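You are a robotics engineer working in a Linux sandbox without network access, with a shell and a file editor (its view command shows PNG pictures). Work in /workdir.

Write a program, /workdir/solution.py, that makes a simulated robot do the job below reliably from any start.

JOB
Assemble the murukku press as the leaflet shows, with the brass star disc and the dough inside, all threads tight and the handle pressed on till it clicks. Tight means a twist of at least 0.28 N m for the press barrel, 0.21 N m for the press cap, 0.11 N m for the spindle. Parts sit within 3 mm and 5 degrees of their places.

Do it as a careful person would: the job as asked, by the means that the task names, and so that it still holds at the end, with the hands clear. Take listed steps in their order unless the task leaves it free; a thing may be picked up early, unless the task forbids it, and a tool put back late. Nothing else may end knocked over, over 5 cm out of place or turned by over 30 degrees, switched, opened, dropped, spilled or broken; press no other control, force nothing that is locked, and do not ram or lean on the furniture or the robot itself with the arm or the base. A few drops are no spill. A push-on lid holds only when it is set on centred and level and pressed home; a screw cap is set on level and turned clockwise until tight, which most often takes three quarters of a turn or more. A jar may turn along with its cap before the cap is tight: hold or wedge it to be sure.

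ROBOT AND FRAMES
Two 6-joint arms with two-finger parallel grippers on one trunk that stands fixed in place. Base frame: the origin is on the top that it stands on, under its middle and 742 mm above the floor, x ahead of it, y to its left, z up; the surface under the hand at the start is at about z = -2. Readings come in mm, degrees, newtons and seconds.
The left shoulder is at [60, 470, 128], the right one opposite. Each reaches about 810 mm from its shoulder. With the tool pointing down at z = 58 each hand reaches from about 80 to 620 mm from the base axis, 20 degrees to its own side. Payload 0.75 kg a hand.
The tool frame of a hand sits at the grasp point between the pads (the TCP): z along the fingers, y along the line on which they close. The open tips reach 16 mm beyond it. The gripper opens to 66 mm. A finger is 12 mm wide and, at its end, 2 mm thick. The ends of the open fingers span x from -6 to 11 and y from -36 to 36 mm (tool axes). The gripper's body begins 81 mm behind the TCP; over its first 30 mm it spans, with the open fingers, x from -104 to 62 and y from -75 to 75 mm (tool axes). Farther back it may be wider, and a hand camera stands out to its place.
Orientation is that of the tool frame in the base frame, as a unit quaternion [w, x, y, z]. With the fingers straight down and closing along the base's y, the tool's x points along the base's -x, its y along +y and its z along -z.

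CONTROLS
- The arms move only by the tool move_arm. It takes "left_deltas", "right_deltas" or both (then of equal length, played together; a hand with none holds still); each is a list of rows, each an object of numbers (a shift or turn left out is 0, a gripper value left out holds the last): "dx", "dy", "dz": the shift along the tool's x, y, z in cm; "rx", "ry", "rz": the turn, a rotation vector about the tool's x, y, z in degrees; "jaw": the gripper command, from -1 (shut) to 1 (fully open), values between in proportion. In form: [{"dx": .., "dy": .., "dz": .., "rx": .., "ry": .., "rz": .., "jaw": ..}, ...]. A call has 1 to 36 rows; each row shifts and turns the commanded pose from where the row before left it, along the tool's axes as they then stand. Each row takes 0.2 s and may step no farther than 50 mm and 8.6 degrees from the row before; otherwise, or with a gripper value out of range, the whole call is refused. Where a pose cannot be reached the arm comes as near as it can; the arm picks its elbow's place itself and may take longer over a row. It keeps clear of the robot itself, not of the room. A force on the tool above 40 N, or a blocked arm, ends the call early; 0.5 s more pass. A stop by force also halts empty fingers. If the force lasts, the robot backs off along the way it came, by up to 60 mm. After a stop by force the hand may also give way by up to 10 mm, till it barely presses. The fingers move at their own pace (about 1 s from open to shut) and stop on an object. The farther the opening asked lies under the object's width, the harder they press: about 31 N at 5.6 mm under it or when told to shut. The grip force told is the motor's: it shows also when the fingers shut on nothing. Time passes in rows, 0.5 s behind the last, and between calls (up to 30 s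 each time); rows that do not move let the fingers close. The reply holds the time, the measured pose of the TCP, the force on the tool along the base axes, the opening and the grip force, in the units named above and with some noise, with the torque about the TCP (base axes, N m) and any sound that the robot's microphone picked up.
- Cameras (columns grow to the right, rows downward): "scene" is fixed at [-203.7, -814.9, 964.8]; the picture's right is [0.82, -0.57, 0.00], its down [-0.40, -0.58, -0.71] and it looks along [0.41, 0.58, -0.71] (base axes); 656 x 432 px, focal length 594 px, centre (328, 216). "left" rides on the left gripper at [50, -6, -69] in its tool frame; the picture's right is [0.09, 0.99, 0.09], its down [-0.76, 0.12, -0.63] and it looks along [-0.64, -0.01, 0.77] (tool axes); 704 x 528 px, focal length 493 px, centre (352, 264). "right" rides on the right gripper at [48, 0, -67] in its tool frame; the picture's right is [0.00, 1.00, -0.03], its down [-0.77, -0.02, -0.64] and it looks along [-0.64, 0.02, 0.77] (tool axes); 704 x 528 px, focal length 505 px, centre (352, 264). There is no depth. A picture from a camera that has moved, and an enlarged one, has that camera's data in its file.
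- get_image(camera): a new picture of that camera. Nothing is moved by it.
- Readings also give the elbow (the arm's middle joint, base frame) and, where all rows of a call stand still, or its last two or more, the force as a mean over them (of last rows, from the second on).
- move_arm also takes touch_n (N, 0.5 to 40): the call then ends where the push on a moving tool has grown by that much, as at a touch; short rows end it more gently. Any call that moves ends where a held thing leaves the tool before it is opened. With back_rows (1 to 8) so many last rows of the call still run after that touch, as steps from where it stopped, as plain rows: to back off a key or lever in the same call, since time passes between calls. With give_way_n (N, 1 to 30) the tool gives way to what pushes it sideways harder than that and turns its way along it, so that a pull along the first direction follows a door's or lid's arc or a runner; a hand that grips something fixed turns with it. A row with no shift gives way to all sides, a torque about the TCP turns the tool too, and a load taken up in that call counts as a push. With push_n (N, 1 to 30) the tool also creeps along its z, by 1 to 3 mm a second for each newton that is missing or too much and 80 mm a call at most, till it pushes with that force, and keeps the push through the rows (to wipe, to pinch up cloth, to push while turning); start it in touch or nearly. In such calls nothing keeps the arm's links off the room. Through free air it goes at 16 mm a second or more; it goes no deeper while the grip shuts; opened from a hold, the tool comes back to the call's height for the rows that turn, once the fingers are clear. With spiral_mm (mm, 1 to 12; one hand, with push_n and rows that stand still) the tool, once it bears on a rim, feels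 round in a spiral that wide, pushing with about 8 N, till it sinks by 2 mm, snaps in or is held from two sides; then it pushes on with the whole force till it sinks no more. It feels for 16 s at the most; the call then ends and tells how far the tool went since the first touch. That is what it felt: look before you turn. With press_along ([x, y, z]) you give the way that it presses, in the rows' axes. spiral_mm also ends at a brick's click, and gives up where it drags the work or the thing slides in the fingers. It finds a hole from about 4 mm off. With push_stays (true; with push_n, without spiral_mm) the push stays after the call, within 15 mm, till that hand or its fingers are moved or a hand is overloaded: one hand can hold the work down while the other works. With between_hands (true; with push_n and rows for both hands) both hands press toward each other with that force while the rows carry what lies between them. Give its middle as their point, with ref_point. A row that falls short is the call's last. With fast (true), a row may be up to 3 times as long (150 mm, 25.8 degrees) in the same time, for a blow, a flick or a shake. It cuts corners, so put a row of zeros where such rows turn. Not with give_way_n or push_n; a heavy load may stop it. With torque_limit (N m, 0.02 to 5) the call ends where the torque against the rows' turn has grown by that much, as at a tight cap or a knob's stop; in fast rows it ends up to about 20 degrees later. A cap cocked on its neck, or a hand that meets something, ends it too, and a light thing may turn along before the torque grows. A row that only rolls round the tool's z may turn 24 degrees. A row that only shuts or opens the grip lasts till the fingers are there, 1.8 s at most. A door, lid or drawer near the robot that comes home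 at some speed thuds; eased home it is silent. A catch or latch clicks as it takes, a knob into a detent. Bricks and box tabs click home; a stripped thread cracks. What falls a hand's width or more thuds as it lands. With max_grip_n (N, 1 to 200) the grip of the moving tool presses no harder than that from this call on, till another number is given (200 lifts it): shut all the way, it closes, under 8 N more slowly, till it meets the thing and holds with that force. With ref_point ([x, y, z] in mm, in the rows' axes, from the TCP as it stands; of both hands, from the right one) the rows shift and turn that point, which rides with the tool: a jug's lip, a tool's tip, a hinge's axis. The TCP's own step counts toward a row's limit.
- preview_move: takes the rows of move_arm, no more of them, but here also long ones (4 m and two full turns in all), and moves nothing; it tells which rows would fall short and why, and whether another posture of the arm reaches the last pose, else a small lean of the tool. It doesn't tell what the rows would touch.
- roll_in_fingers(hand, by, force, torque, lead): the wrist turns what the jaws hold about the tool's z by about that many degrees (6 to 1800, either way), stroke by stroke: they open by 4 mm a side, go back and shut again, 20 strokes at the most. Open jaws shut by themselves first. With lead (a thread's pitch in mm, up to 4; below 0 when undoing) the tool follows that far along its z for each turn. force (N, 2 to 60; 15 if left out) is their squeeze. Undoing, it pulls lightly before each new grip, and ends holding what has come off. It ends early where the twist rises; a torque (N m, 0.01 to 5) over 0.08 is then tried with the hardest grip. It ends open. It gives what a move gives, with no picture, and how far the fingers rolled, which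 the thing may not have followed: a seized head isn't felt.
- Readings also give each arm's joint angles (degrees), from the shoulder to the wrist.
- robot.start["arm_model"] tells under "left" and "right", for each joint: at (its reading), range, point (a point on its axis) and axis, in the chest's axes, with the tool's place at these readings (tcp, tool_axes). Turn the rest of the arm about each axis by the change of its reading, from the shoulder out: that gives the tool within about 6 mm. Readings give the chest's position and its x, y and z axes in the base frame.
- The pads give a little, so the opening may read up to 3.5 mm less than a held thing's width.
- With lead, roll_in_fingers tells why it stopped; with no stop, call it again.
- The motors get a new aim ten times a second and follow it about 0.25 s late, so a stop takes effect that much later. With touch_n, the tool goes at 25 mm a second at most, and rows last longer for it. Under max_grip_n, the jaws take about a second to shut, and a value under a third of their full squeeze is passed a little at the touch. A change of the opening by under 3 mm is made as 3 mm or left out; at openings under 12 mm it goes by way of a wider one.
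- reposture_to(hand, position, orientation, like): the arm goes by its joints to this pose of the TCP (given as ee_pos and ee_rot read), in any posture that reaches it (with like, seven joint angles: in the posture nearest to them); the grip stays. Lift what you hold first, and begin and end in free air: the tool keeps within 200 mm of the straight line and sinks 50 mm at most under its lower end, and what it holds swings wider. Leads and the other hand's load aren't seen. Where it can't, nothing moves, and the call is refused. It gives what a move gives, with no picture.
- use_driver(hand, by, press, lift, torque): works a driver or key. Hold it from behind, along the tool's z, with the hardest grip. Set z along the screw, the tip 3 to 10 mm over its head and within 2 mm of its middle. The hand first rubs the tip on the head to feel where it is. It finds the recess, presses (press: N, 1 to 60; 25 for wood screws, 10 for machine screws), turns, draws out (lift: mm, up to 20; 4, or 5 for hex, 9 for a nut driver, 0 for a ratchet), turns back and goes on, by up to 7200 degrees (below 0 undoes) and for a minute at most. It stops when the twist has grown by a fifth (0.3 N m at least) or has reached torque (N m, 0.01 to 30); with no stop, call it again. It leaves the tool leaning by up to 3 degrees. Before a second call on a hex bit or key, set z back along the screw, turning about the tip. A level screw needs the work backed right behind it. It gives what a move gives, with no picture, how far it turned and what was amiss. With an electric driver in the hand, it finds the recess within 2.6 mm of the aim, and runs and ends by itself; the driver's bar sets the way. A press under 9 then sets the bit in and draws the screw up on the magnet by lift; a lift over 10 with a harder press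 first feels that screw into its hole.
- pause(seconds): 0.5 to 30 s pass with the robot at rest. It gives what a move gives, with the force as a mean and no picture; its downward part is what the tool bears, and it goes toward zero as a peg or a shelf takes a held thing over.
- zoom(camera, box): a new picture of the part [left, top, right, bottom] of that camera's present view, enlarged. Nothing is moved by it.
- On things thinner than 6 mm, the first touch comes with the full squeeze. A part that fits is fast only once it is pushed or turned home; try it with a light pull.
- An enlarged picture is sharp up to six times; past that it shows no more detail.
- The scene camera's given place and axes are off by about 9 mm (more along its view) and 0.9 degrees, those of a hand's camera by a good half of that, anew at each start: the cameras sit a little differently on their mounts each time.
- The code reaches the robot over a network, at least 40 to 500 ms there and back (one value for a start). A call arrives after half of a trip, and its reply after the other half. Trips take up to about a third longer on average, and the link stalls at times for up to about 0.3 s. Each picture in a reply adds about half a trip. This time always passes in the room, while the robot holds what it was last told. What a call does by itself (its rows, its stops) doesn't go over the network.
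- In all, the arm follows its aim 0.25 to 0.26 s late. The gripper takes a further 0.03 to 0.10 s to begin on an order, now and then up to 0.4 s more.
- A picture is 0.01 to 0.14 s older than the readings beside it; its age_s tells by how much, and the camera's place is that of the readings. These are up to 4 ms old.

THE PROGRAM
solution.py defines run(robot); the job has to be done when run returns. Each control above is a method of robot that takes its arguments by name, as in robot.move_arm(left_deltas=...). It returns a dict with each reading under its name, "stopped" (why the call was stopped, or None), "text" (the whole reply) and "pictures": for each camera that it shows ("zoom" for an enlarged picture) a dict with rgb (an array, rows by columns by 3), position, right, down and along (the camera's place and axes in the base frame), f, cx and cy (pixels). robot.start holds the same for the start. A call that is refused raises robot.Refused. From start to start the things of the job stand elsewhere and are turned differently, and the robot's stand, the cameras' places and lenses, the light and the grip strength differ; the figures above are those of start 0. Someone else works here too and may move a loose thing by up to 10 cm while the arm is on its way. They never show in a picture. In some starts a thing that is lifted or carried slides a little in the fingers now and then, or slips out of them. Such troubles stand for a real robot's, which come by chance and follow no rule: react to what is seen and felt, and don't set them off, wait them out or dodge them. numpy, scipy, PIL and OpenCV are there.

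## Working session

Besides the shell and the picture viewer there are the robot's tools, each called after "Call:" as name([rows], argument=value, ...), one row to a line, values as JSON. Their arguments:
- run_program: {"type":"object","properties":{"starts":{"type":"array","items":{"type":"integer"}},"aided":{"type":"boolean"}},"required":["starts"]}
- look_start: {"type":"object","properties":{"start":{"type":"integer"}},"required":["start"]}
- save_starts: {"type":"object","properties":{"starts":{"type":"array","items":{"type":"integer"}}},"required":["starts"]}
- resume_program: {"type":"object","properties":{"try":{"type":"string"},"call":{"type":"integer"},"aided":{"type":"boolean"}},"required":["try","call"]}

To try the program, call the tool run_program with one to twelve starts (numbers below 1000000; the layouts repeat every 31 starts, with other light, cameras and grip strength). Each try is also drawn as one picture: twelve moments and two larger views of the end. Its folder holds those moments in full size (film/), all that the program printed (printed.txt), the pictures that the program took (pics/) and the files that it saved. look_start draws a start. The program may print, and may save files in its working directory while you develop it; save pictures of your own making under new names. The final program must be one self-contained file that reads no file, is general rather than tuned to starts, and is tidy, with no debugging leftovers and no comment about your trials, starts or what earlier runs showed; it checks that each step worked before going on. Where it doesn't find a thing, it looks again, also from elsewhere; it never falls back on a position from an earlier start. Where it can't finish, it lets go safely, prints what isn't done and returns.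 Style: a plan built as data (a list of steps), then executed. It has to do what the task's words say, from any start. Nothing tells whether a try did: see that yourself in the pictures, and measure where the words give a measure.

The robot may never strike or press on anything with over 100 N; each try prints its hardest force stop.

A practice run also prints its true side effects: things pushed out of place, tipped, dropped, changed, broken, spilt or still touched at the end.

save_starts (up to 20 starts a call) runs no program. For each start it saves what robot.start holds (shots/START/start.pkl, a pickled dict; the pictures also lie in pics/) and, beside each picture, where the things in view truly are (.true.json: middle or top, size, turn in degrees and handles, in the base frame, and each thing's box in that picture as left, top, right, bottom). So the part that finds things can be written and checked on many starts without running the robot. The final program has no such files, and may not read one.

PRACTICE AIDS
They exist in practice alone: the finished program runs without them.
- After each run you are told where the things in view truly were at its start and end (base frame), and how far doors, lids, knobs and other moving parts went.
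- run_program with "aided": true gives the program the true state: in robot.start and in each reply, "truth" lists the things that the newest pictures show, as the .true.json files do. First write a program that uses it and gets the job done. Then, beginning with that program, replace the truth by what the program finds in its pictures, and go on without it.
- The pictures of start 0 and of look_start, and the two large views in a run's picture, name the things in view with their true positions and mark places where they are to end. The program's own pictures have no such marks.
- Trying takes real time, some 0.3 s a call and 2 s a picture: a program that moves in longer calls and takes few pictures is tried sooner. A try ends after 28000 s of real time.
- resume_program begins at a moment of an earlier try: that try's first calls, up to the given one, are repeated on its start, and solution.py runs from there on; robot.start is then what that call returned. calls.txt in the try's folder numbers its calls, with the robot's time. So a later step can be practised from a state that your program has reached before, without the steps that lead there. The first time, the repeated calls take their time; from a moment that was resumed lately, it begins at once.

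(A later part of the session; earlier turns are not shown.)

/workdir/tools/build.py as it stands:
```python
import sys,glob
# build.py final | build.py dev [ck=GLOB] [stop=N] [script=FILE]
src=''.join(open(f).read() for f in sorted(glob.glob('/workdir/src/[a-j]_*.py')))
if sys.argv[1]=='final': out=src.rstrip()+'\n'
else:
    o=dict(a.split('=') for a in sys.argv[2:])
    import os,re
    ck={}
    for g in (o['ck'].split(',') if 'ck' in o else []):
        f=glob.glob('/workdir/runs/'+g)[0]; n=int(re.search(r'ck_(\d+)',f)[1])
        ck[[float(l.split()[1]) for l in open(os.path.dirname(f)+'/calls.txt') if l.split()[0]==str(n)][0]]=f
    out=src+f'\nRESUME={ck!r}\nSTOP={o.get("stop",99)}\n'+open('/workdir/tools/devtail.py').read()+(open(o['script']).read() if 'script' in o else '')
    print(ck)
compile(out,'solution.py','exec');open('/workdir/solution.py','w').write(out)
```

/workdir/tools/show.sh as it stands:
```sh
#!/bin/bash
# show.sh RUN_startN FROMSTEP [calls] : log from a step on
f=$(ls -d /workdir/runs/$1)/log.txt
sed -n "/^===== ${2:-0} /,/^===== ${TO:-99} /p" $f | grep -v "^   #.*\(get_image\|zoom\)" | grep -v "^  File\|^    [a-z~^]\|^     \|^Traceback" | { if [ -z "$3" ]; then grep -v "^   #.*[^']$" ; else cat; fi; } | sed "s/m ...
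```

```bash
cd /workdir; W=150 tools/show.sh 047_start9 5 | head -90
```

```text
===== 5 put the dough into the barrel
 seen | cost 154.7 s .960 table -7.8 new [] .7s
 MISSED dough 313
== checkpoint miss 313 real 4 s
 seen | cost 154.7 s .960 table -7.8 new [] 1.3s
 MISSED dough 315
== checkpoint miss 315 real 8 s
 seen barrel:0.88/0.9 | cost 153.6 s .960 table -7.8 new ['barrel'] 1.7s
 MISSED dough 317
== checkpoint miss 317 real 13 s
 seen barrel:0.98/0.8 dough:0.79/0.5 | cost 163.5 s .960 table -7.7 new [] 1.5s
 INSPECT dough proud 8.13 tilt 6.6 [179.12 13.41 65.78] moved [27.44 90.94] vs truth (([0.18, -7.06, 7.59]), 0) tripod yaw -14.0
== checkpoint s5 319 real 19 s
===== 6 lay the piston on the dough
 seen tripod:0.93/0.9 | cost 163.9 s .960 table -7.7 new [] .7s
 settled 1 calls, miss [0.86 .48 -1.63 -.3 -. . ]
 settled 0 calls, miss [-.39 -1.19 .32 -.44 .38 -.11]
 MOVED press tripod [180.0, 35.0, 29.0] [197.0, -43.0, 36.0] 7
 MOVED star disc [176.0, 19.0, 57.0] [181.0, -56.0, 62.0] 7
 MOVED dough roll [176.0, 21.0, 86.0] [180.0, -57.0, 91.0] 7
 MOVED press barrel [176.0, 19.0, 99.0] [176.0, -59.0, 104.0] 7
 MOVED press tripod [197.0, -43.0, 36.0] [202.0, -43.0, 29.0] 0
 MOVED star disc [181.0, -56.0, 62.0] [188.0, -53.0, 57.0] 0
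 MOVED dough roll [180.0, -57.0, 91.0] [190.0, -51.0, 86.0] 0
 MOVED press barrel [176.0, -59.0, 104.0] [187.0, -53.0, 99.0] 0
 seen | cost 163.9 s .960 table -7.7 new [] .9s
 MISSED dough 333
== checkpoint miss 333 real 52 s
 seen barrel:0.85/0.9 | cost 164.9 s .960 table -7.7 new ['barrel'] 2.1s
 MISSED dough 335
 seen barrel:1.00/0.7 dough:0.90/0.7 | cost 163.8 s .960 table -7.7 new [] .4s
 seen tripod:0.91/1.0 | cost 165.3 s .960 table -7.7 new [] .7s
 settled 0 calls, miss [-.52 -.07 .06 .51 -.12 .35]
 settled 1 calls, miss [-.23 1.46 .96 -.05 -.19 .56]
 MOVED press tripod [202.0, -43.0, 29.0] [190.0, -69.0, 32.0] 3
 MOVED star disc [188.0, -53.0, 57.0] [173.0, -75.0, 59.0] 3
 MOVED dough roll [190.0, -51.0, 86.0] [174.0, -74.0, 88.0] 3
 MOVED press barrel [187.0, -53.0, 99.0] [170.0, -76.0, 101.0] 3
 MOVED press tripod [190.0, -69.0, 32.0] [192.0, -69.0, 29.0] 0
 MOVED star disc [173.0, -75.0, 59.0] [176.0, -75.0, 57.0] 0
 MOVED press barrel [170.0, -76.0, 101.0] [175.0, -74.0, 99.0] 0
 seen barrel:0.96/0.7 | cost 166.9 s .960 table -7.7 new [] 1.5s
 MISSED dough 351
 seen tripod:0.88/0.8 barrel:0.87/0.9 | cost 167.6 s .960 table -7.7 new [] 1.3s
 MISSED dough 353
 seen barrel:0.99/0.7 dough:0.86/0.7 | cost 168.8 s .960 table -7.6 new [] .7s
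 seen tripod:0.89/1.0 | cost 168.7 s .960 table -7.7 new [] .7s
 settled 0 calls, miss [1.04 -.92 -.01 -.04 .12 -.38]
 settled 1 calls, miss [0.42 .5 .31 .05 -.04 -.08]
 MOVED press tripod [192.0, -69.0, 29.0] [182.0, -77.0, 30.0] 1
 MOVED star disc [176.0, -75.0, 57.0] [165.0, -80.0, 57.0] 1
 MOVED dough roll [175.0, -74.0, 86.0] [164.0, -79.0, 87.0] 1
 MOVED press barrel [175.0, -74.0, 99.0] [164.0, -80.0, 100.0] 1
 seen barrel:0.97/0.7 dough:0.86/0.6 | cost 173.5 s .960 table -7.6 new [] .9s
 seen piston:0.94/1.0 | cost 174.2 s .959 table -7.7 new [] .4s
 settled 2 calls, miss [-.74 -.17 -1.42 -.03 .14 -.14]
 settled 6 calls, miss [0.07 -.08 -.08 -.05 .07 .06]
 LOAD piston foot [2.05 -.03 26.22] lean [0.47 -.46] moved [-.24 -.4 -.15] q .98 .98 2 vs truth (([-1.44, -2.27, 1.89]), 0)
 seen barrel:0.98/0.8 | cost 175.0 s .960 table -7.7 new [] 1.2s
 LOAD piston foot [2.09 -. 26.17] lean [0.39 -.56] moved [0.05 .02 -.06] q .97 .98 2 vs truth (([-1.65, -1.15, 1.7 ]), 1)
 settled 6 calls, miss [-.2 -.17 5.73 -.16 .11 .19]
 LOAD piston foot [2.09 . 26.17] lean [0.4 -.59] moved [-. . .] q .93 .93 2 vs truth (([-1.56, -1.51, 1.81]), 1)
 DRIFT [-.25 -.51] [0.98] offset [0.05 .35 5.72]
 DIP 11.7 [0.44 .31 -10.61]
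 seen barrel:0.99/0.7 piston:0.96/0.6 | cost 176.9 s .960 table -7.7 new [] .5s
 INSPECT piston proud .51 tilt .3 [164.16 -81.14 115.65] moved [0.54 .23] vs truth (([-1.83, -1.19, 1.65]), 0) tripod yaw -82.0
== checkpoint s6 402 real 187 s
===== 7 set the cap on the barrel
 seen cap:0.98/1.0 | cost 179.2 s .959 table -7.6 new [] .5s
 settled 0 calls, miss [0.86 -.08 -.01 .08 -.17 -.4 ]
 settled 2 calls, miss [0.18 .4 .14 .05 .2 -.06]
 LOAD cap foot [0.97 -. 31.63] lean [-.29 -.19] moved [0.06 -.16 .12] q .93 .93 3 vs truth (([-1.78, -2.55, .48]), 0)
 seen barrel:0.98/0.8 piston:0.85/0.6 | cost 181.6 s .960 table -7.6 new [] .6s
 LOAD cap foot [0.95 .03 31.63] lean [-.25 -.12] moved [-.02 .04 -. ] q .97 .97 3 vs truth (([-1.42, -1.32, 1.23]), 1)
 settled 4 calls, miss [-.32 -.43 5.77 -.46 .17 .13]
 LOAD cap foot [0.96 .04 31.64] lean [-.23 -.15] moved [0.01 .01 . ] q .97 .98 3 vs truth (([-1.89, -1.79, .85]), 0)
 DRIFT [0. .] [0] offset [-.34 -.44 5.76]
 DIP 6.2 [0.26 -.18 -4.32]
 LOAD cap foot [0.92 .01 31.7 ] lean [-.18 -.04] moved [-.04 -.04 .06] q .96 .97 3 vs truth (([-1.63, -1.82, .46]), 1)
 DRIFT [0. .] [0] offset [-.03 -.58 1.38]
 MOVED press cap [165.0, -80.0, 154.0] [165.0, -80.0, 151.0] 0
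 seen tripod:0.79/0.6 cap:0.95/1.0 | cost 181.8 s .960 table -7.6 new [] 1.3s
 INSPECT cap proud -.38 tilt .5 [163.2 -81.71 138.85] moved [-.2 -.25] vs truth (([-1.71, -1.63, .85]), 0) tripod yaw -82.0
== checkpoint s7 427 real 238 s
!! ok 427 calls; real 238 s
```

```bash
cd /workdir && python tools/build.py dev; df -h /workdir | tail -1; du -sh runs
```

```text
{}
/dev/vda        252G  6.3G   75G   8% /
4.5G	runs
```

Call:
run_program(starts=[6,11,13,1,16,18,19,21,22,23,24,25], aided=true)

```text
start 6: the program ran to its end; ended at 976 s after 530 calls; force stops 0; side effects: none; picture: runs/048_start6/film.png
truly, at the start (base frame, mm): press tripod middle [190.0, -39.0, 30.0], turned 92.0 degrees; star disc middle [108.0, 168.0, 5.0], turned -129.0 degrees; dough roll middle [254.0, 248.0, 25.0], turned -33.0 degrees; piston middle [259.0, -277.0, 7.0], turned -14.0 degrees; press barrel middle [246.0, 129.0, 38.0], turned 174.0 degrees; press cap middle [409.0, -247.0, 8.0], turned 70.0 degrees; spindle middle [418.0, -325.0, 45.0], turned 145.0 degrees; wooden handle middle [320.0, -343.0, 4.0], turned -179.0 degrees; disc tray middle [181.0, 202.0, -3.0], turned -102.0 degrees; spindle tray middle [353.0, -296.0, 8.0], turned -77.0 degrees; murukku press leaflet middle [537.0, 44.0, 123.0], turned -76.0 degrees; noodle disc middle [128.0, 268.0, 5.0], turned -102.0 degrees
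truly, at the end (base frame, mm): press tripod middle [127.0, -69.0, 30.0], turned 60.0 degrees; dough roll middle [144.0, -78.0, 90.0], turned -77.0 degrees; piston middle [142.0, -78.0, 131.0], turned 23.0 degrees; press barrel middle [143.0, -78.0, 105.0], turned -113.0 degrees; press cap middle [143.0, -78.0, 156.0], turned -151.0 degrees; spindle middle [143.0, -78.0, 194.0], turned 48.0 degrees; wooden handle middle [143.0, -78.0, 241.0], turned -99.0 degrees; spindle tray middle [353.0, -296.0, 8.0], turned -77.0 degrees; noodle disc middle [128.0, 268.0, 5.0], turned -102.0 degrees; disc tray middle [181.0, 202.0, -3.0], turned -102.0 degrees; napkin middle [387.0, -581.0, 13.0], its own corners [[383.0, -562.0, -9.0], [400.0, -680.0, -1.0], [439.0, -687.0, -9.0], [434.0, -449.0, -9.0]], 30% lying open; murukku press leaflet middle [537.0, 44.0, 123.0], turned -76.0 degrees
ok 530 calls; real 1195 s

start 11: the program ran to its end; ended at 977 s after 623 calls; force stops 0; side effects: none; picture: runs/048_start11/film.png
truly, at the start (base frame, mm): press tripod middle [350.0, -57.0, 35.0], turned 19.0 degrees; star disc middle [300.0, 204.0, 6.0], turned -98.0 degrees; dough roll middle [421.0, 277.0, 28.0], turned -72.0 degrees; piston middle [271.0, -246.0, 11.0], turned 24.0 degrees; press barrel middle [431.0, 201.0, 43.0], turned -139.0 degrees; press cap middle [404.0, -296.0, 12.0], turned -122.0 degrees; spindle middle [402.0, -374.0, 51.0], turned 129.0 degrees; wooden handle middle [274.0, -373.0, 7.0], turned -24.0 degrees; disc tray middle [376.0, 244.0, -1.0], turned -101.0 degrees; noodle disc middle [319.0, 305.0, 6.0], turned -101.0 degrees; spindle tray middle [323.0, -319.0, 12.0], turned -102.0 degrees; murukku press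 leaflet middle [620.0, 16.0, 126.0], turned -98.0 degrees
truly, at the end (base frame, mm): press tripod middle [143.0, -71.0, 35.0], turned 10.0 degrees; star disc middle [147.0, -90.0, 66.0], turned -140.0 degrees; dough roll middle [147.0, -88.0, 99.0], turned -122.0 degrees; piston middle [147.0, -91.0, 143.0], turned 57.0 degrees; press barrel middle [146.0, -90.0, 114.0], turned -53.0 degrees; press cap middle [146.0, -90.0, 167.0], turned -177.0 degrees; spindle middle [146.0, -90.0, 209.0], turned 121.0 degrees; wooden handle middle [146.0, -90.0, 258.0], turned 77.0 degrees; noodle disc middle [319.0, 305.0, 6.0], turned -101.0 degrees; spindle tray middle [323.0, -319.0, 12.0], turned -102.0 degrees; disc tray middle [376.0, 244.0, -1.0], turned -101.0 degrees; napkin middle [239.0, -606.0, 16.0], its own corners [[243.0, -587.0, -6.0], [214.0, -703.0, 2.0], [247.0, -724.0, -6.0], [333.0, -502.0, -6.0]], 30% lying open
set the spindle into the cap: the fingers have missed the spindle
set the spindle into the cap: the spindle has been moved
ok 623 calls; real 1189 s

start 13: the program ran to its end; ended at 683 s after 321 calls; force stops 3, the hardest at 40 N; side effects: press barrel was dropped, not set down; press barrel was turned back after it was tightened; picture: runs/048_start13/film.png
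truly, at the start (base frame, mm): press tripod middle [275.0, -9.0, 33.0], turned 40.0 degrees; star disc middle [166.0, 196.0, 9.0], turned -47.0 degrees; dough roll middle [239.0, 350.0, 28.0], turned -180.0 degrees; piston middle [270.0, -245.0, 11.0], turned 151.0 degrees; press barrel middle [292.0, 246.0, 41.0], turned 127.0 degrees; press cap middle [384.0, -234.0, 12.0], turned 89.0 degrees; spindle middle [425.0, -329.0, 47.0], turned 2.0 degrees; wooden handle middle [311.0, -331.0, 8.0], turned -143.0 degrees; disc tray middle [213.0, 270.0, 1.0], turned -72.0 degrees; murukku press leaflet middle [518.0, 121.0, 127.0], turned -80.0 degrees; spindle tray middle [345.0, -284.0, 12.0], turned -83.0 degrees; noodle disc middle [130.0, 299.0, 9.0], turned -72.0 degrees
truly, at the end (base frame, mm): press tripod middle [227.0, -76.0, 54.0], turned 81.0 degrees; star disc middle [253.0, -80.0, 31.0], turned 152.0 degrees; dough roll middle [322.0, -91.0, 20.0], turned 72.0 degrees; piston middle [270.0, -245.0, 11.0], turned 151.0 degrees; press barrel middle [296.0, -87.0, 27.0], turned 75.0 degrees; press cap middle [384.0, -234.0, 12.0], turned 89.0 degrees; spindle middle [425.0, -329.0, 47.0], turned 2.0 degrees; wooden handle middle [311.0, -331.0, 8.0], turned -143.0 degrees; spindle tray middle [345.0, -284.0, 12.0], turned -83.0 degrees; disc tray middle [213.0, 270.0, 1.0], turned -72.0 degrees; noodle disc middle [130.0, 299.0, 9.0], turned -72.0 degrees; napkin middle [382.0, -538.0, 18.0], its own corners [[379.0, -520.0, -5.0], [393.0, -638.0, 3.0], [432.0, -646.0, -5.0], [432.0, -408.0, -5.0]], 30% lying open; murukku press leaflet middle [518.0, 121.0, 127.0], turned -80.0 degrees
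lay the piston on the dough: stopped in row 22 (right hand): the held thing left the tool; the commanded pose is now the measured 
lay the piston on the dough: the tripod is not to be seen
lay the piston on the dough: stopped in row 9 (right hand): the force on the tool passed its limit at 40 N (the readings are from 
lay the piston on the dough: stopped in row 7 (right hand): the force on the tool passed its limit at 40 N (the readings are from 
lay the piston on the dough: stopped in row 7 (right hand): the force on the tool passed its limit at 40 N (the readings are from 
lay the piston on the dough: the tripod is not to be seen
Not done: lay the piston on the dough

start 1: the program ran to its end; ended at 1001 s after 580 calls; force stops 0; side effects: none; picture: runs/048_start1/film.png
truly, at the start (base frame, mm): press tripod middle [355.0, -84.0, 38.0], turned -176.0 degrees; star disc middle [206.0, 141.0, 11.0], turned -94.0 degrees; dough roll middle [324.0, 274.0, 32.0], turned 118.0 degrees; piston middle [262.0, -307.0, 14.0], turned 114.0 degrees; press barrel middle [358.0, 149.0, 46.0], turned -129.0 degrees; press cap middle [396.0, -261.0, 15.0], turned -37.0 degrees; spindle middle [422.0, -353.0, 53.0], turned -115.0 degrees; wooden handle middle [325.0, -392.0, 10.0], turned -136.0 degrees; disc tray middle [262.0, 205.0, 3.0], turned -77.0 degrees; noodle disc middle [181.0, 241.0, 11.0], turned -77.0 degrees; murukku press leaflet middle [573.0, -53.0, 129.0], turned -79.0 degrees; spindle tray middle [332.0, -344.0, 15.0], turned -72.0 degrees
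truly, at the end (base frame, mm): press tripod middle [144.0, -101.0, 38.0], turned 135.0 degrees; star disc middle [158.0, -87.0, 68.0], turned -161.0 degrees; dough roll middle [159.0, -87.0, 100.0], turned 77.0 degrees; press barrel middle [157.0, -88.0, 115.0], turned -139.0 degrees; press cap middle [157.0, -88.0, 167.0], turned 37.0 degrees; spindle middle [157.0, -88.0, 209.0], turned 165.0 degrees; wooden handle middle [157.0, -88.0, 258.0], turned -105.0 degrees; spindle tray middle [332.0, -344.0, 15.0], turned -72.0 degrees; noodle disc middle [182.0, 244.0, 11.0], turned -77.0 degrees; disc tray middle [263.0, 207.0, 3.0], turned -77.0 degrees; napkin middle [404.0, -633.0, 19.0], its own corners [[401.0, -614.0, -3.0], [415.0, -733.0, 5.0], [454.0, -741.0, -3.0], [454.0, -503.0, -3.0]], 30% lying open; murukku press leaflet middle [573.0, -53.0, 129.0], turned -79.0 degrees
stand the tripod within reach: stopped in row 9 (right hand): the held thing left the tool; the commanded pose is now the measured
ok 580 calls; real 1263 s

start 16: the program ran to its end; ended at 1030 s after 622 calls; force stops 0; side effects: none; picture: runs/048_start16/film.png
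truly, at the start (base frame, mm): press tripod middle [312.0, 29.0, 35.0], turned -8.0 degrees; star disc middle [212.0, 238.0, 10.0], turned 90.0 degrees; dough roll middle [369.0, 322.0, 30.0], turned 106.0 degrees; piston middle [253.0, -260.0, 12.0], turned 133.0 degrees; press barrel middle [367.0, 221.0, 44.0], turned -47.0 degrees; press cap middle [403.0, -250.0, 14.0], turned 100.0 degrees; spindle middle [396.0, -343.0, 51.0], turned 91.0 degrees; disc tray middle [288.0, 278.0, 2.0], turned -93.0 degrees; noodle disc middle [216.0, 330.0, 10.0], turned -93.0 degrees; murukku press leaflet middle [579.0, 12.0, 128.0], turned -85.0 degrees; spindle tray middle [338.0, -293.0, 13.0], turned -83.0 degrees
truly, at the end (base frame, mm): press tripod middle [147.0, -56.0, 35.0], turned -4.0 degrees; dough roll middle [143.0, -77.0, 97.0], turned 52.0 degrees; piston middle [145.0, -75.0, 139.0], turned 170.0 degrees; press barrel middle [146.0, -75.0, 111.0], turned 63.0 degrees; press cap middle [146.0, -75.0, 163.0], turned -14.0 degrees; spindle middle [146.0, -75.0, 203.0], turned -1.0 degrees; wooden handle middle [146.0, -75.0, 251.0], turned 84.0 degrees; noodle disc middle [216.0, 330.0, 10.0], turned -93.0 degrees; disc tray middle [289.0, 278.0, 2.0], turned -93.0 degrees; spindle tray middle [338.0, -293.0, 13.0], turned -83.0 degrees; napkin middle [327.0, -579.0, 18.0], its own corners [[327.0, -560.0, -4.0], [323.0, -679.0, 4.0], [361.0, -693.0, -4.0], [395.0, -457.0, -4.0]], 30% lying open
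stand the tripod within reach: stopped in row 9 (left hand): the held thing left the tool; the commanded pose is now the measured 
ok 622 calls; real 1234 s

start 18: the program ran to its end; ended at 1175 s after 637 calls; force stops 0; side effects: none; picture: runs/048_start18/film.png
truly, at the start (base frame, mm): press tripod middle [286.0, -121.0, 32.0], turned -176.0 degrees; star disc middle [116.0, 183.0, 8.0], turned 91.0 degrees; dough roll middle [204.0, 312.0, 27.0], turned 168.0 degrees; piston middle [239.0, -333.0, 11.0], turned -60.0 degrees; press barrel middle [260.0, 198.0, 40.0], turned 86.0 degrees; press cap middle [398.0, -322.0, 12.0], turned 176.0 degrees; spindle middle [383.0, -409.0, 46.0], turned -87.0 degrees; wooden handle middle [278.0, -422.0, 8.0], turned 126.0 degrees; murukku press leaflet middle [532.0, -44.0, 128.0], turned -81.0 degrees; disc tray middle [170.0, 247.0, 1.0], turned -77.0 degrees; noodle disc middle [96.0, 280.0, 8.0], turned -77.0 degrees; spindle tray middle [326.0, -375.0, 12.0], turned -84.0 degrees
truly, at the end (base frame, mm): press tripod middle [177.0, -99.0, 32.0], turned -179.0 degrees; dough roll middle [177.0, -83.0, 88.0], turned 170.0 degrees; press barrel middle [176.0, -82.0, 102.0], turned -108.0 degrees; press cap middle [176.0, -82.0, 150.0], turned 77.0 degrees; spindle middle [176.0, -82.0, 184.0], turned 58.0 degrees; wooden handle middle [176.0, -82.0, 229.0], turned -107.0 degrees; spindle tray middle [326.0, -375.0, 12.0], turned -84.0 degrees; disc tray middle [170.0, 247.0, 1.0], turned -77.0 degrees; noodle disc middle [96.0, 280.0, 8.0], turned -77.0 degrees; napkin middle [340.0, -632.0, 18.0], its own corners [[338.0, -613.0, -4.0], [347.0, -732.0, 4.0], [386.0,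 -742.0, -4.0], [395.0, -504.0, -4.0]], 30% lying open; murukku press leaflet middle [532.0, -44.0, 128.0], turned -81.0 degrees
set the cap on the barrel: stopped in row 6 (right hand): the held thing left the tool; the commanded pose is now the measured one
set the handle on the spindle: stopped in row 6 (right hand): the held thing left the tool; the commanded pose is now the measured
ok 637 calls; real 1413 s

start 19: the program ran to its end; ended at 1073 s after 526 calls; force stops 0; side effects: none; picture: runs/048_start19/film.png
truly, at the start (base frame, mm): press tripod middle [358.0, -22.0, 27.0], turned 108.0 degrees; star disc middle [188.0, 195.0, 5.0], turned 137.0 degrees; dough roll middle [250.0, 343.0, 23.0], turned -16.0 degrees; piston middle [230.0, -297.0, 6.0], turned 20.0 degrees; press barrel middle [291.0, 263.0, 35.0], turned -161.0 degrees; press cap middle [364.0, -287.0, 7.0], turned 85.0 degrees; spindle middle [358.0, -379.0, 41.0], turned 19.0 degrees; wooden handle middle [246.0, -388.0, 3.0], turned 136.0 degrees; murukku press leaflet middle [549.0, 24.0, 124.0], turned -84.0 degrees; disc tray middle [223.0, 265.0, -3.0], turned -63.0 degrees; spindle tray middle [305.0, -330.0, 7.0], turned -83.0 degrees; noodle disc middle [144.0, 279.0, 5.0], turned -63.0 degrees
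truly, at the end (base frame, mm): press tripod middle [166.0, -91.0, 27.0], turned 170.0 degrees; dough roll middle [171.0, -76.0, 81.0], turned 19.0 degrees; press barrel middle [169.0, -75.0, 96.0], turned -33.0 degrees; press cap middle [169.0, -75.0, 143.0], turned -35.0 degrees; spindle middle [169.0, -75.0, 177.0], turned 151.0 degrees; wooden handle middle [169.0, -75.0, 220.0], turned -105.0 degrees; spindle tray middle [305.0, -330.0, 7.0], turned -83.0 degrees; disc tray middle [223.0, 265.0, -3.0], turned -63.0 degrees; noodle disc middle [144.0, 279.0, 5.0], turned -63.0 degrees; napkin middle [341.0, -606.0, 14.0], its own corners [[340.0, -587.0, -9.0], [342.0, -706.0, -1.0], [380.0, -718.0, -9.0], [404.0, -481.0, -9.0]], 30% lying open; murukku press leaflet middle [549.0, 24.0, 124.0], turned -84.0 degrees
lay the piston on the dough: the piston has been moved
ok 526 calls; real 1278 s

start 21: the program ran to its end; ended at 995 s after 569 calls; force stops 0; side effects: none; picture: runs/048_start21/film.png
truly, at the start (base frame, mm): press tripod middle [193.0, -42.0, 33.0], turned -177.0 degrees; star disc middle [139.0, 171.0, 5.0], turned 108.0 degrees; dough roll middle [265.0, 300.0, 26.0], turned -147.0 degrees; piston middle [220.0, -190.0, 8.0], turned -148.0 degrees; press barrel middle [286.0, 201.0, 41.0], turned -132.0 degrees; press cap middle [363.0, -175.0, 10.0], turned -73.0 degrees; spindle middle [375.0, -285.0, 48.0], turned 98.0 degrees; wooden handle middle [251.0, -320.0, 5.0], turned 167.0 degrees; disc tray middle [201.0, 236.0, -3.0], turned -81.0 degrees; murukku press leaflet middle [516.0, 29.0, 124.0], turned -80.0 degrees; noodle disc middle [120.0, 274.0, 5.0], turned -81.0 degrees; spindle tray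 middle [285.0, -242.0, 9.0], turned -79.0 degrees
truly, at the end (base frame, mm): press tripod middle [140.0, -91.0, 33.0], turned 153.0 degrees; dough roll middle [149.0, -72.0, 96.0], turned -116.0 degrees; press barrel middle [149.0, -74.0, 111.0], turned -16.0 degrees; press cap middle [149.0, -74.0, 164.0], turned 137.0 degrees; spindle middle [149.0, -74.0, 206.0], turned 10.0 degrees; wooden handle middle [149.0, -74.0, 255.0], turned -104.0 degrees; spindle tray middle [285.0, -242.0, 9.0], turned -79.0 degrees; disc tray middle [201.0, 236.0, -3.0], turned -81.0 degrees; noodle disc middle [120.0, 274.0, 5.0], turned -81.0 degrees; napkin middle [319.0, -528.0, 14.0], its own corners [[316.0, -509.0, -8.0], [325.0, -628.0, -1.0], [364.0, -638.0, -8.0], [374.0, -400.0, -8.0]], 30% lying open; murukku press leaflet middle [516.0, 29.0, 124.0], turned -80.0 degrees
ok 569 calls; real 1211 s

start 22: the program ran to its end; ended at 1305 s after 620 calls; force stops 0; side effects: none; picture: runs/048_start22/film.png
truly, at the start (base frame, mm): press tripod middle [382.0, -92.0, 40.0], turned -153.0 degrees; star disc middle [186.0, 140.0, 12.0], turned 111.0 degrees; dough roll middle [278.0, 287.0, 34.0], turned -40.0 degrees; piston middle [291.0, -304.0, 16.0], turned -90.0 degrees; press barrel middle [309.0, 194.0, 48.0], turned 116.0 degrees; press cap middle [454.0, -249.0, 18.0], turned -21.0 degrees; spindle middle [471.0, -390.0, 56.0], turned 17.0 degrees; wooden handle middle [339.0, -394.0, 13.0], turned -161.0 degrees; disc tray middle [242.0, 215.0, 5.0], turned -74.0 degrees; murukku press leaflet middle [566.0, 29.0, 132.0], turned -77.0 degrees; noodle disc middle [157.0, 245.0, 12.0], turned -74.0 degrees; spindle tray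 middle [380.0, -330.0, 17.0], turned -75.0 degrees
truly, at the end (base frame, mm): press tripod middle [157.0, -97.0, 40.0], turned -124.0 degrees; dough roll middle [142.0, -89.0, 103.0], turned -154.0 degrees; piston middle [142.0, -87.0, 146.0], turned -41.0 degrees; press barrel middle [141.0, -87.0, 118.0], turned 9.0 degrees; press cap middle [141.0, -87.0, 170.0], turned -3.0 degrees; spindle middle [141.0, -87.0, 211.0], turned -41.0 degrees; wooden handle middle [141.0, -87.0, 259.0], turned -102.0 degrees; spindle tray middle [380.0, -330.0, 17.0], turned -75.0 degrees; disc tray middle [242.0, 215.0, 5.0], turned -74.0 degrees; noodle disc middle [157.0, 245.0, 12.0], turned -74.0 degrees; napkin middle [429.0, -626.0, 22.0], its own corners [[425.0, -608.0, 0.0], [442.0, -726.0, 8.0], [482.0, -733.0, 0.0], [475.0, -495.0, 0.0]], 30% lying open; murukku press leaflet middle [566.0, 29.0, 132.0], turned -77.0 degrees
stand the tripod within reach: stopped in row 8 (right hand): the held thing left the tool; the commanded pose is now the measured
stand the tripod within reach: stopped in row 8 (right hand): the held thing left the tool; the commanded pose is now the measured
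put the dough into the barrel: the dough has been moved
ok 620 calls; real 1491 s

start 23: the program ran to its end; ended at 1049 s after 597 calls; force stops 0; side effects: none; picture: runs/048_start23/film.png
truly, at the start (base frame, mm): press tripod middle [329.0, -37.0, 35.0], turned -134.0 degrees; star disc middle [198.0, 196.0, 9.0], turned -116.0 degrees; dough roll middle [334.0, 249.0, 29.0], turned -90.0 degrees; piston middle [220.0, -272.0, 12.0], turned -38.0 degrees; press barrel middle [302.0, 180.0, 43.0], turned -163.0 degrees; press cap middle [363.0, -266.0, 13.0], turned 21.0 degrees; spindle middle [374.0, -360.0, 49.0], turned 115.0 degrees; wooden handle middle [252.0, -366.0, 9.0], turned -175.0 degrees; disc tray middle [273.0, 228.0, 1.0], turned -103.0 degrees; noodle disc middle [220.0, 291.0, 9.0], turned -103.0 degrees; spindle tray middle [293.0, -311.0, 13.0], turned -85.0 degrees; murukku press leaflet middle [551.0, 0.0, 128.0], turned -89.0 degrees
truly, at the end (base frame, mm): press tripod middle [179.0, -87.0, 35.0], turned -108.0 degrees; dough roll middle [163.0, -81.0, 95.0], turned -127.0 degrees; press barrel middle [162.0, -81.0, 109.0], turned 32.0 degrees; press cap middle [162.0, -81.0, 159.0], turned -108.0 degrees; spindle middle [162.0, -81.0, 198.0], turned -2.0 degrees; wooden handle middle [162.0, -81.0, 245.0], turned -104.0 degrees; spindle tray middle [293.0, -311.0, 13.0], turned -85.0 degrees; noodle disc middle [220.0, 291.0, 9.0], turned -103.0 degrees; disc tray middle [273.0, 228.0, 1.0], turned -103.0 degrees; napkin middle [274.0, -625.0, 18.0], its own corners [[275.0, -606.0, -4.0], [264.0, -725.0, 4.0], [301.0, -741.0, -4.0], [349.0, -508.0, -4.0]], 30% lying open; murukku press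 leaflet middle [551.0, 0.0, 128.0], turned -89.0 degrees
ok 597 calls; real 1260 s

start 24: the program ran to its end; ended at 897 s after 534 calls; force stops 0; side effects: none; picture: runs/048_start24/film.png
truly, at the start (base frame, mm): press tripod middle [361.0, -44.0, 29.0], turned -178.0 degrees; star disc middle [317.0, 146.0, 4.0], turned -94.0 degrees; dough roll middle [440.0, 276.0, 24.0], turned -44.0 degrees; piston middle [251.0, -286.0, 7.0], turned 31.0 degrees; press barrel middle [444.0, 189.0, 38.0], turned 0.0 degrees; press cap middle [416.0, -289.0, 8.0], turned 27.0 degrees; spindle middle [391.0, -403.0, 44.0], turned 27.0 degrees; wooden handle middle [276.0, -365.0, 4.0], turned 165.0 degrees; noodle disc middle [294.0, 243.0, 4.0], turned -77.0 degrees; disc tray middle [373.0, 213.0, -3.0], turned -77.0 degrees; spindle tray middle [333.0, -321.0, 8.0], turned -95.0 degrees; murukku press leaflet middle [626.0, -70.0, 123.0], turned -96.0 degrees
truly, at the end (base frame, mm): press tripod middle [173.0, -86.0, 29.0], turned -118.0 degrees; dough roll middle [158.0, -77.0, 89.0], turned -101.0 degrees; piston middle [157.0, -78.0, 130.0], turned 68.0 degrees; press barrel middle [157.0, -77.0, 103.0], turned -157.0 degrees; press cap middle [157.0, -77.0, 153.0], turned 1.0 degrees; spindle middle [157.0, -77.0, 192.0], turned -53.0 degrees; wooden handle middle [157.0, -77.0, 238.0], turned -104.0 degrees; spindle tray middle [333.0, -321.0, 8.0], turned -95.0 degrees; noodle disc middle [294.0, 243.0, 4.0], turned -77.0 degrees; disc tray middle [373.0, 213.0, -3.0], turned -77.0 degrees; napkin middle [267.0, -620.0, 13.0], its own corners [[270.0, -602.0, -9.0], [244.0, -718.0, -1.0], [279.0, -739.0, -9.0], [356.0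, -514.0, -9.0]], 30% lying open
ok 534 calls; real 1074 s

start 25: the program ran to its end; ended at 1067 s after 567 calls; force stops 0; side effects: none; picture: runs/048_start25/film.png
truly, at the start (base frame, mm): press tripod middle [327.0, -80.0, 31.0], turned -118.0 degrees; star disc middle [196.0, 195.0, 7.0], turned -119.0 degrees; dough roll middle [298.0, 304.0, 25.0], turned -24.0 degrees; piston middle [230.0, -290.0, 8.0], turned 143.0 degrees; press barrel middle [333.0, 202.0, 39.0], turned -7.0 degrees; press cap middle [376.0, -298.0, 10.0], turned -157.0 degrees; spindle middle [365.0, -402.0, 45.0], turned -21.0 degrees; wooden handle middle [240.0, -387.0, 5.0], turned 178.0 degrees; disc tray middle [260.0, 245.0, -1.0], turned -83.0 degrees; spindle tray middle [303.0, -326.0, 9.0], turned -94.0 degrees; murukku press leaflet middle [558.0, 3.0, 125.0], turned -85.0 degrees; noodle disc middle [187.0, 284.0, 7.0], turned -83.0 degrees
truly, at the end (base frame, mm): press tripod middle [172.0, -60.0, 31.0], turned -77.0 degrees; dough roll middle [153.0, -67.0, 89.0], turned -40.0 degrees; press barrel middle [155.0, -64.0, 102.0], turned 47.0 degrees; press cap middle [155.0, -64.0, 151.0], turned 4.0 degrees; spindle middle [155.0, -64.0, 189.0], turned 48.0 degrees; wooden handle middle [155.0, -64.0, 234.0], turned -102.0 degrees; spindle tray middle [303.0, -326.0, 9.0], turned -94.0 degrees; noodle disc middle [188.0, 287.0, 7.0], turned -84.0 degrees; disc tray middle [260.0, 249.0, -1.0], turned -85.0 degrees; napkin middle [312.0, -590.0, 16.0], its own corners [[311.0, -571.0, -7.0], [309.0, -691.0, 1.0], [347.0, -704.0, -7.0], [379.0, -468.0, -7.0]], 30% lying open; murukku press leaflet middle [558.0, 3.0, 125.0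], turned -85.0 degrees
ok 567 calls; real 1290 s
```

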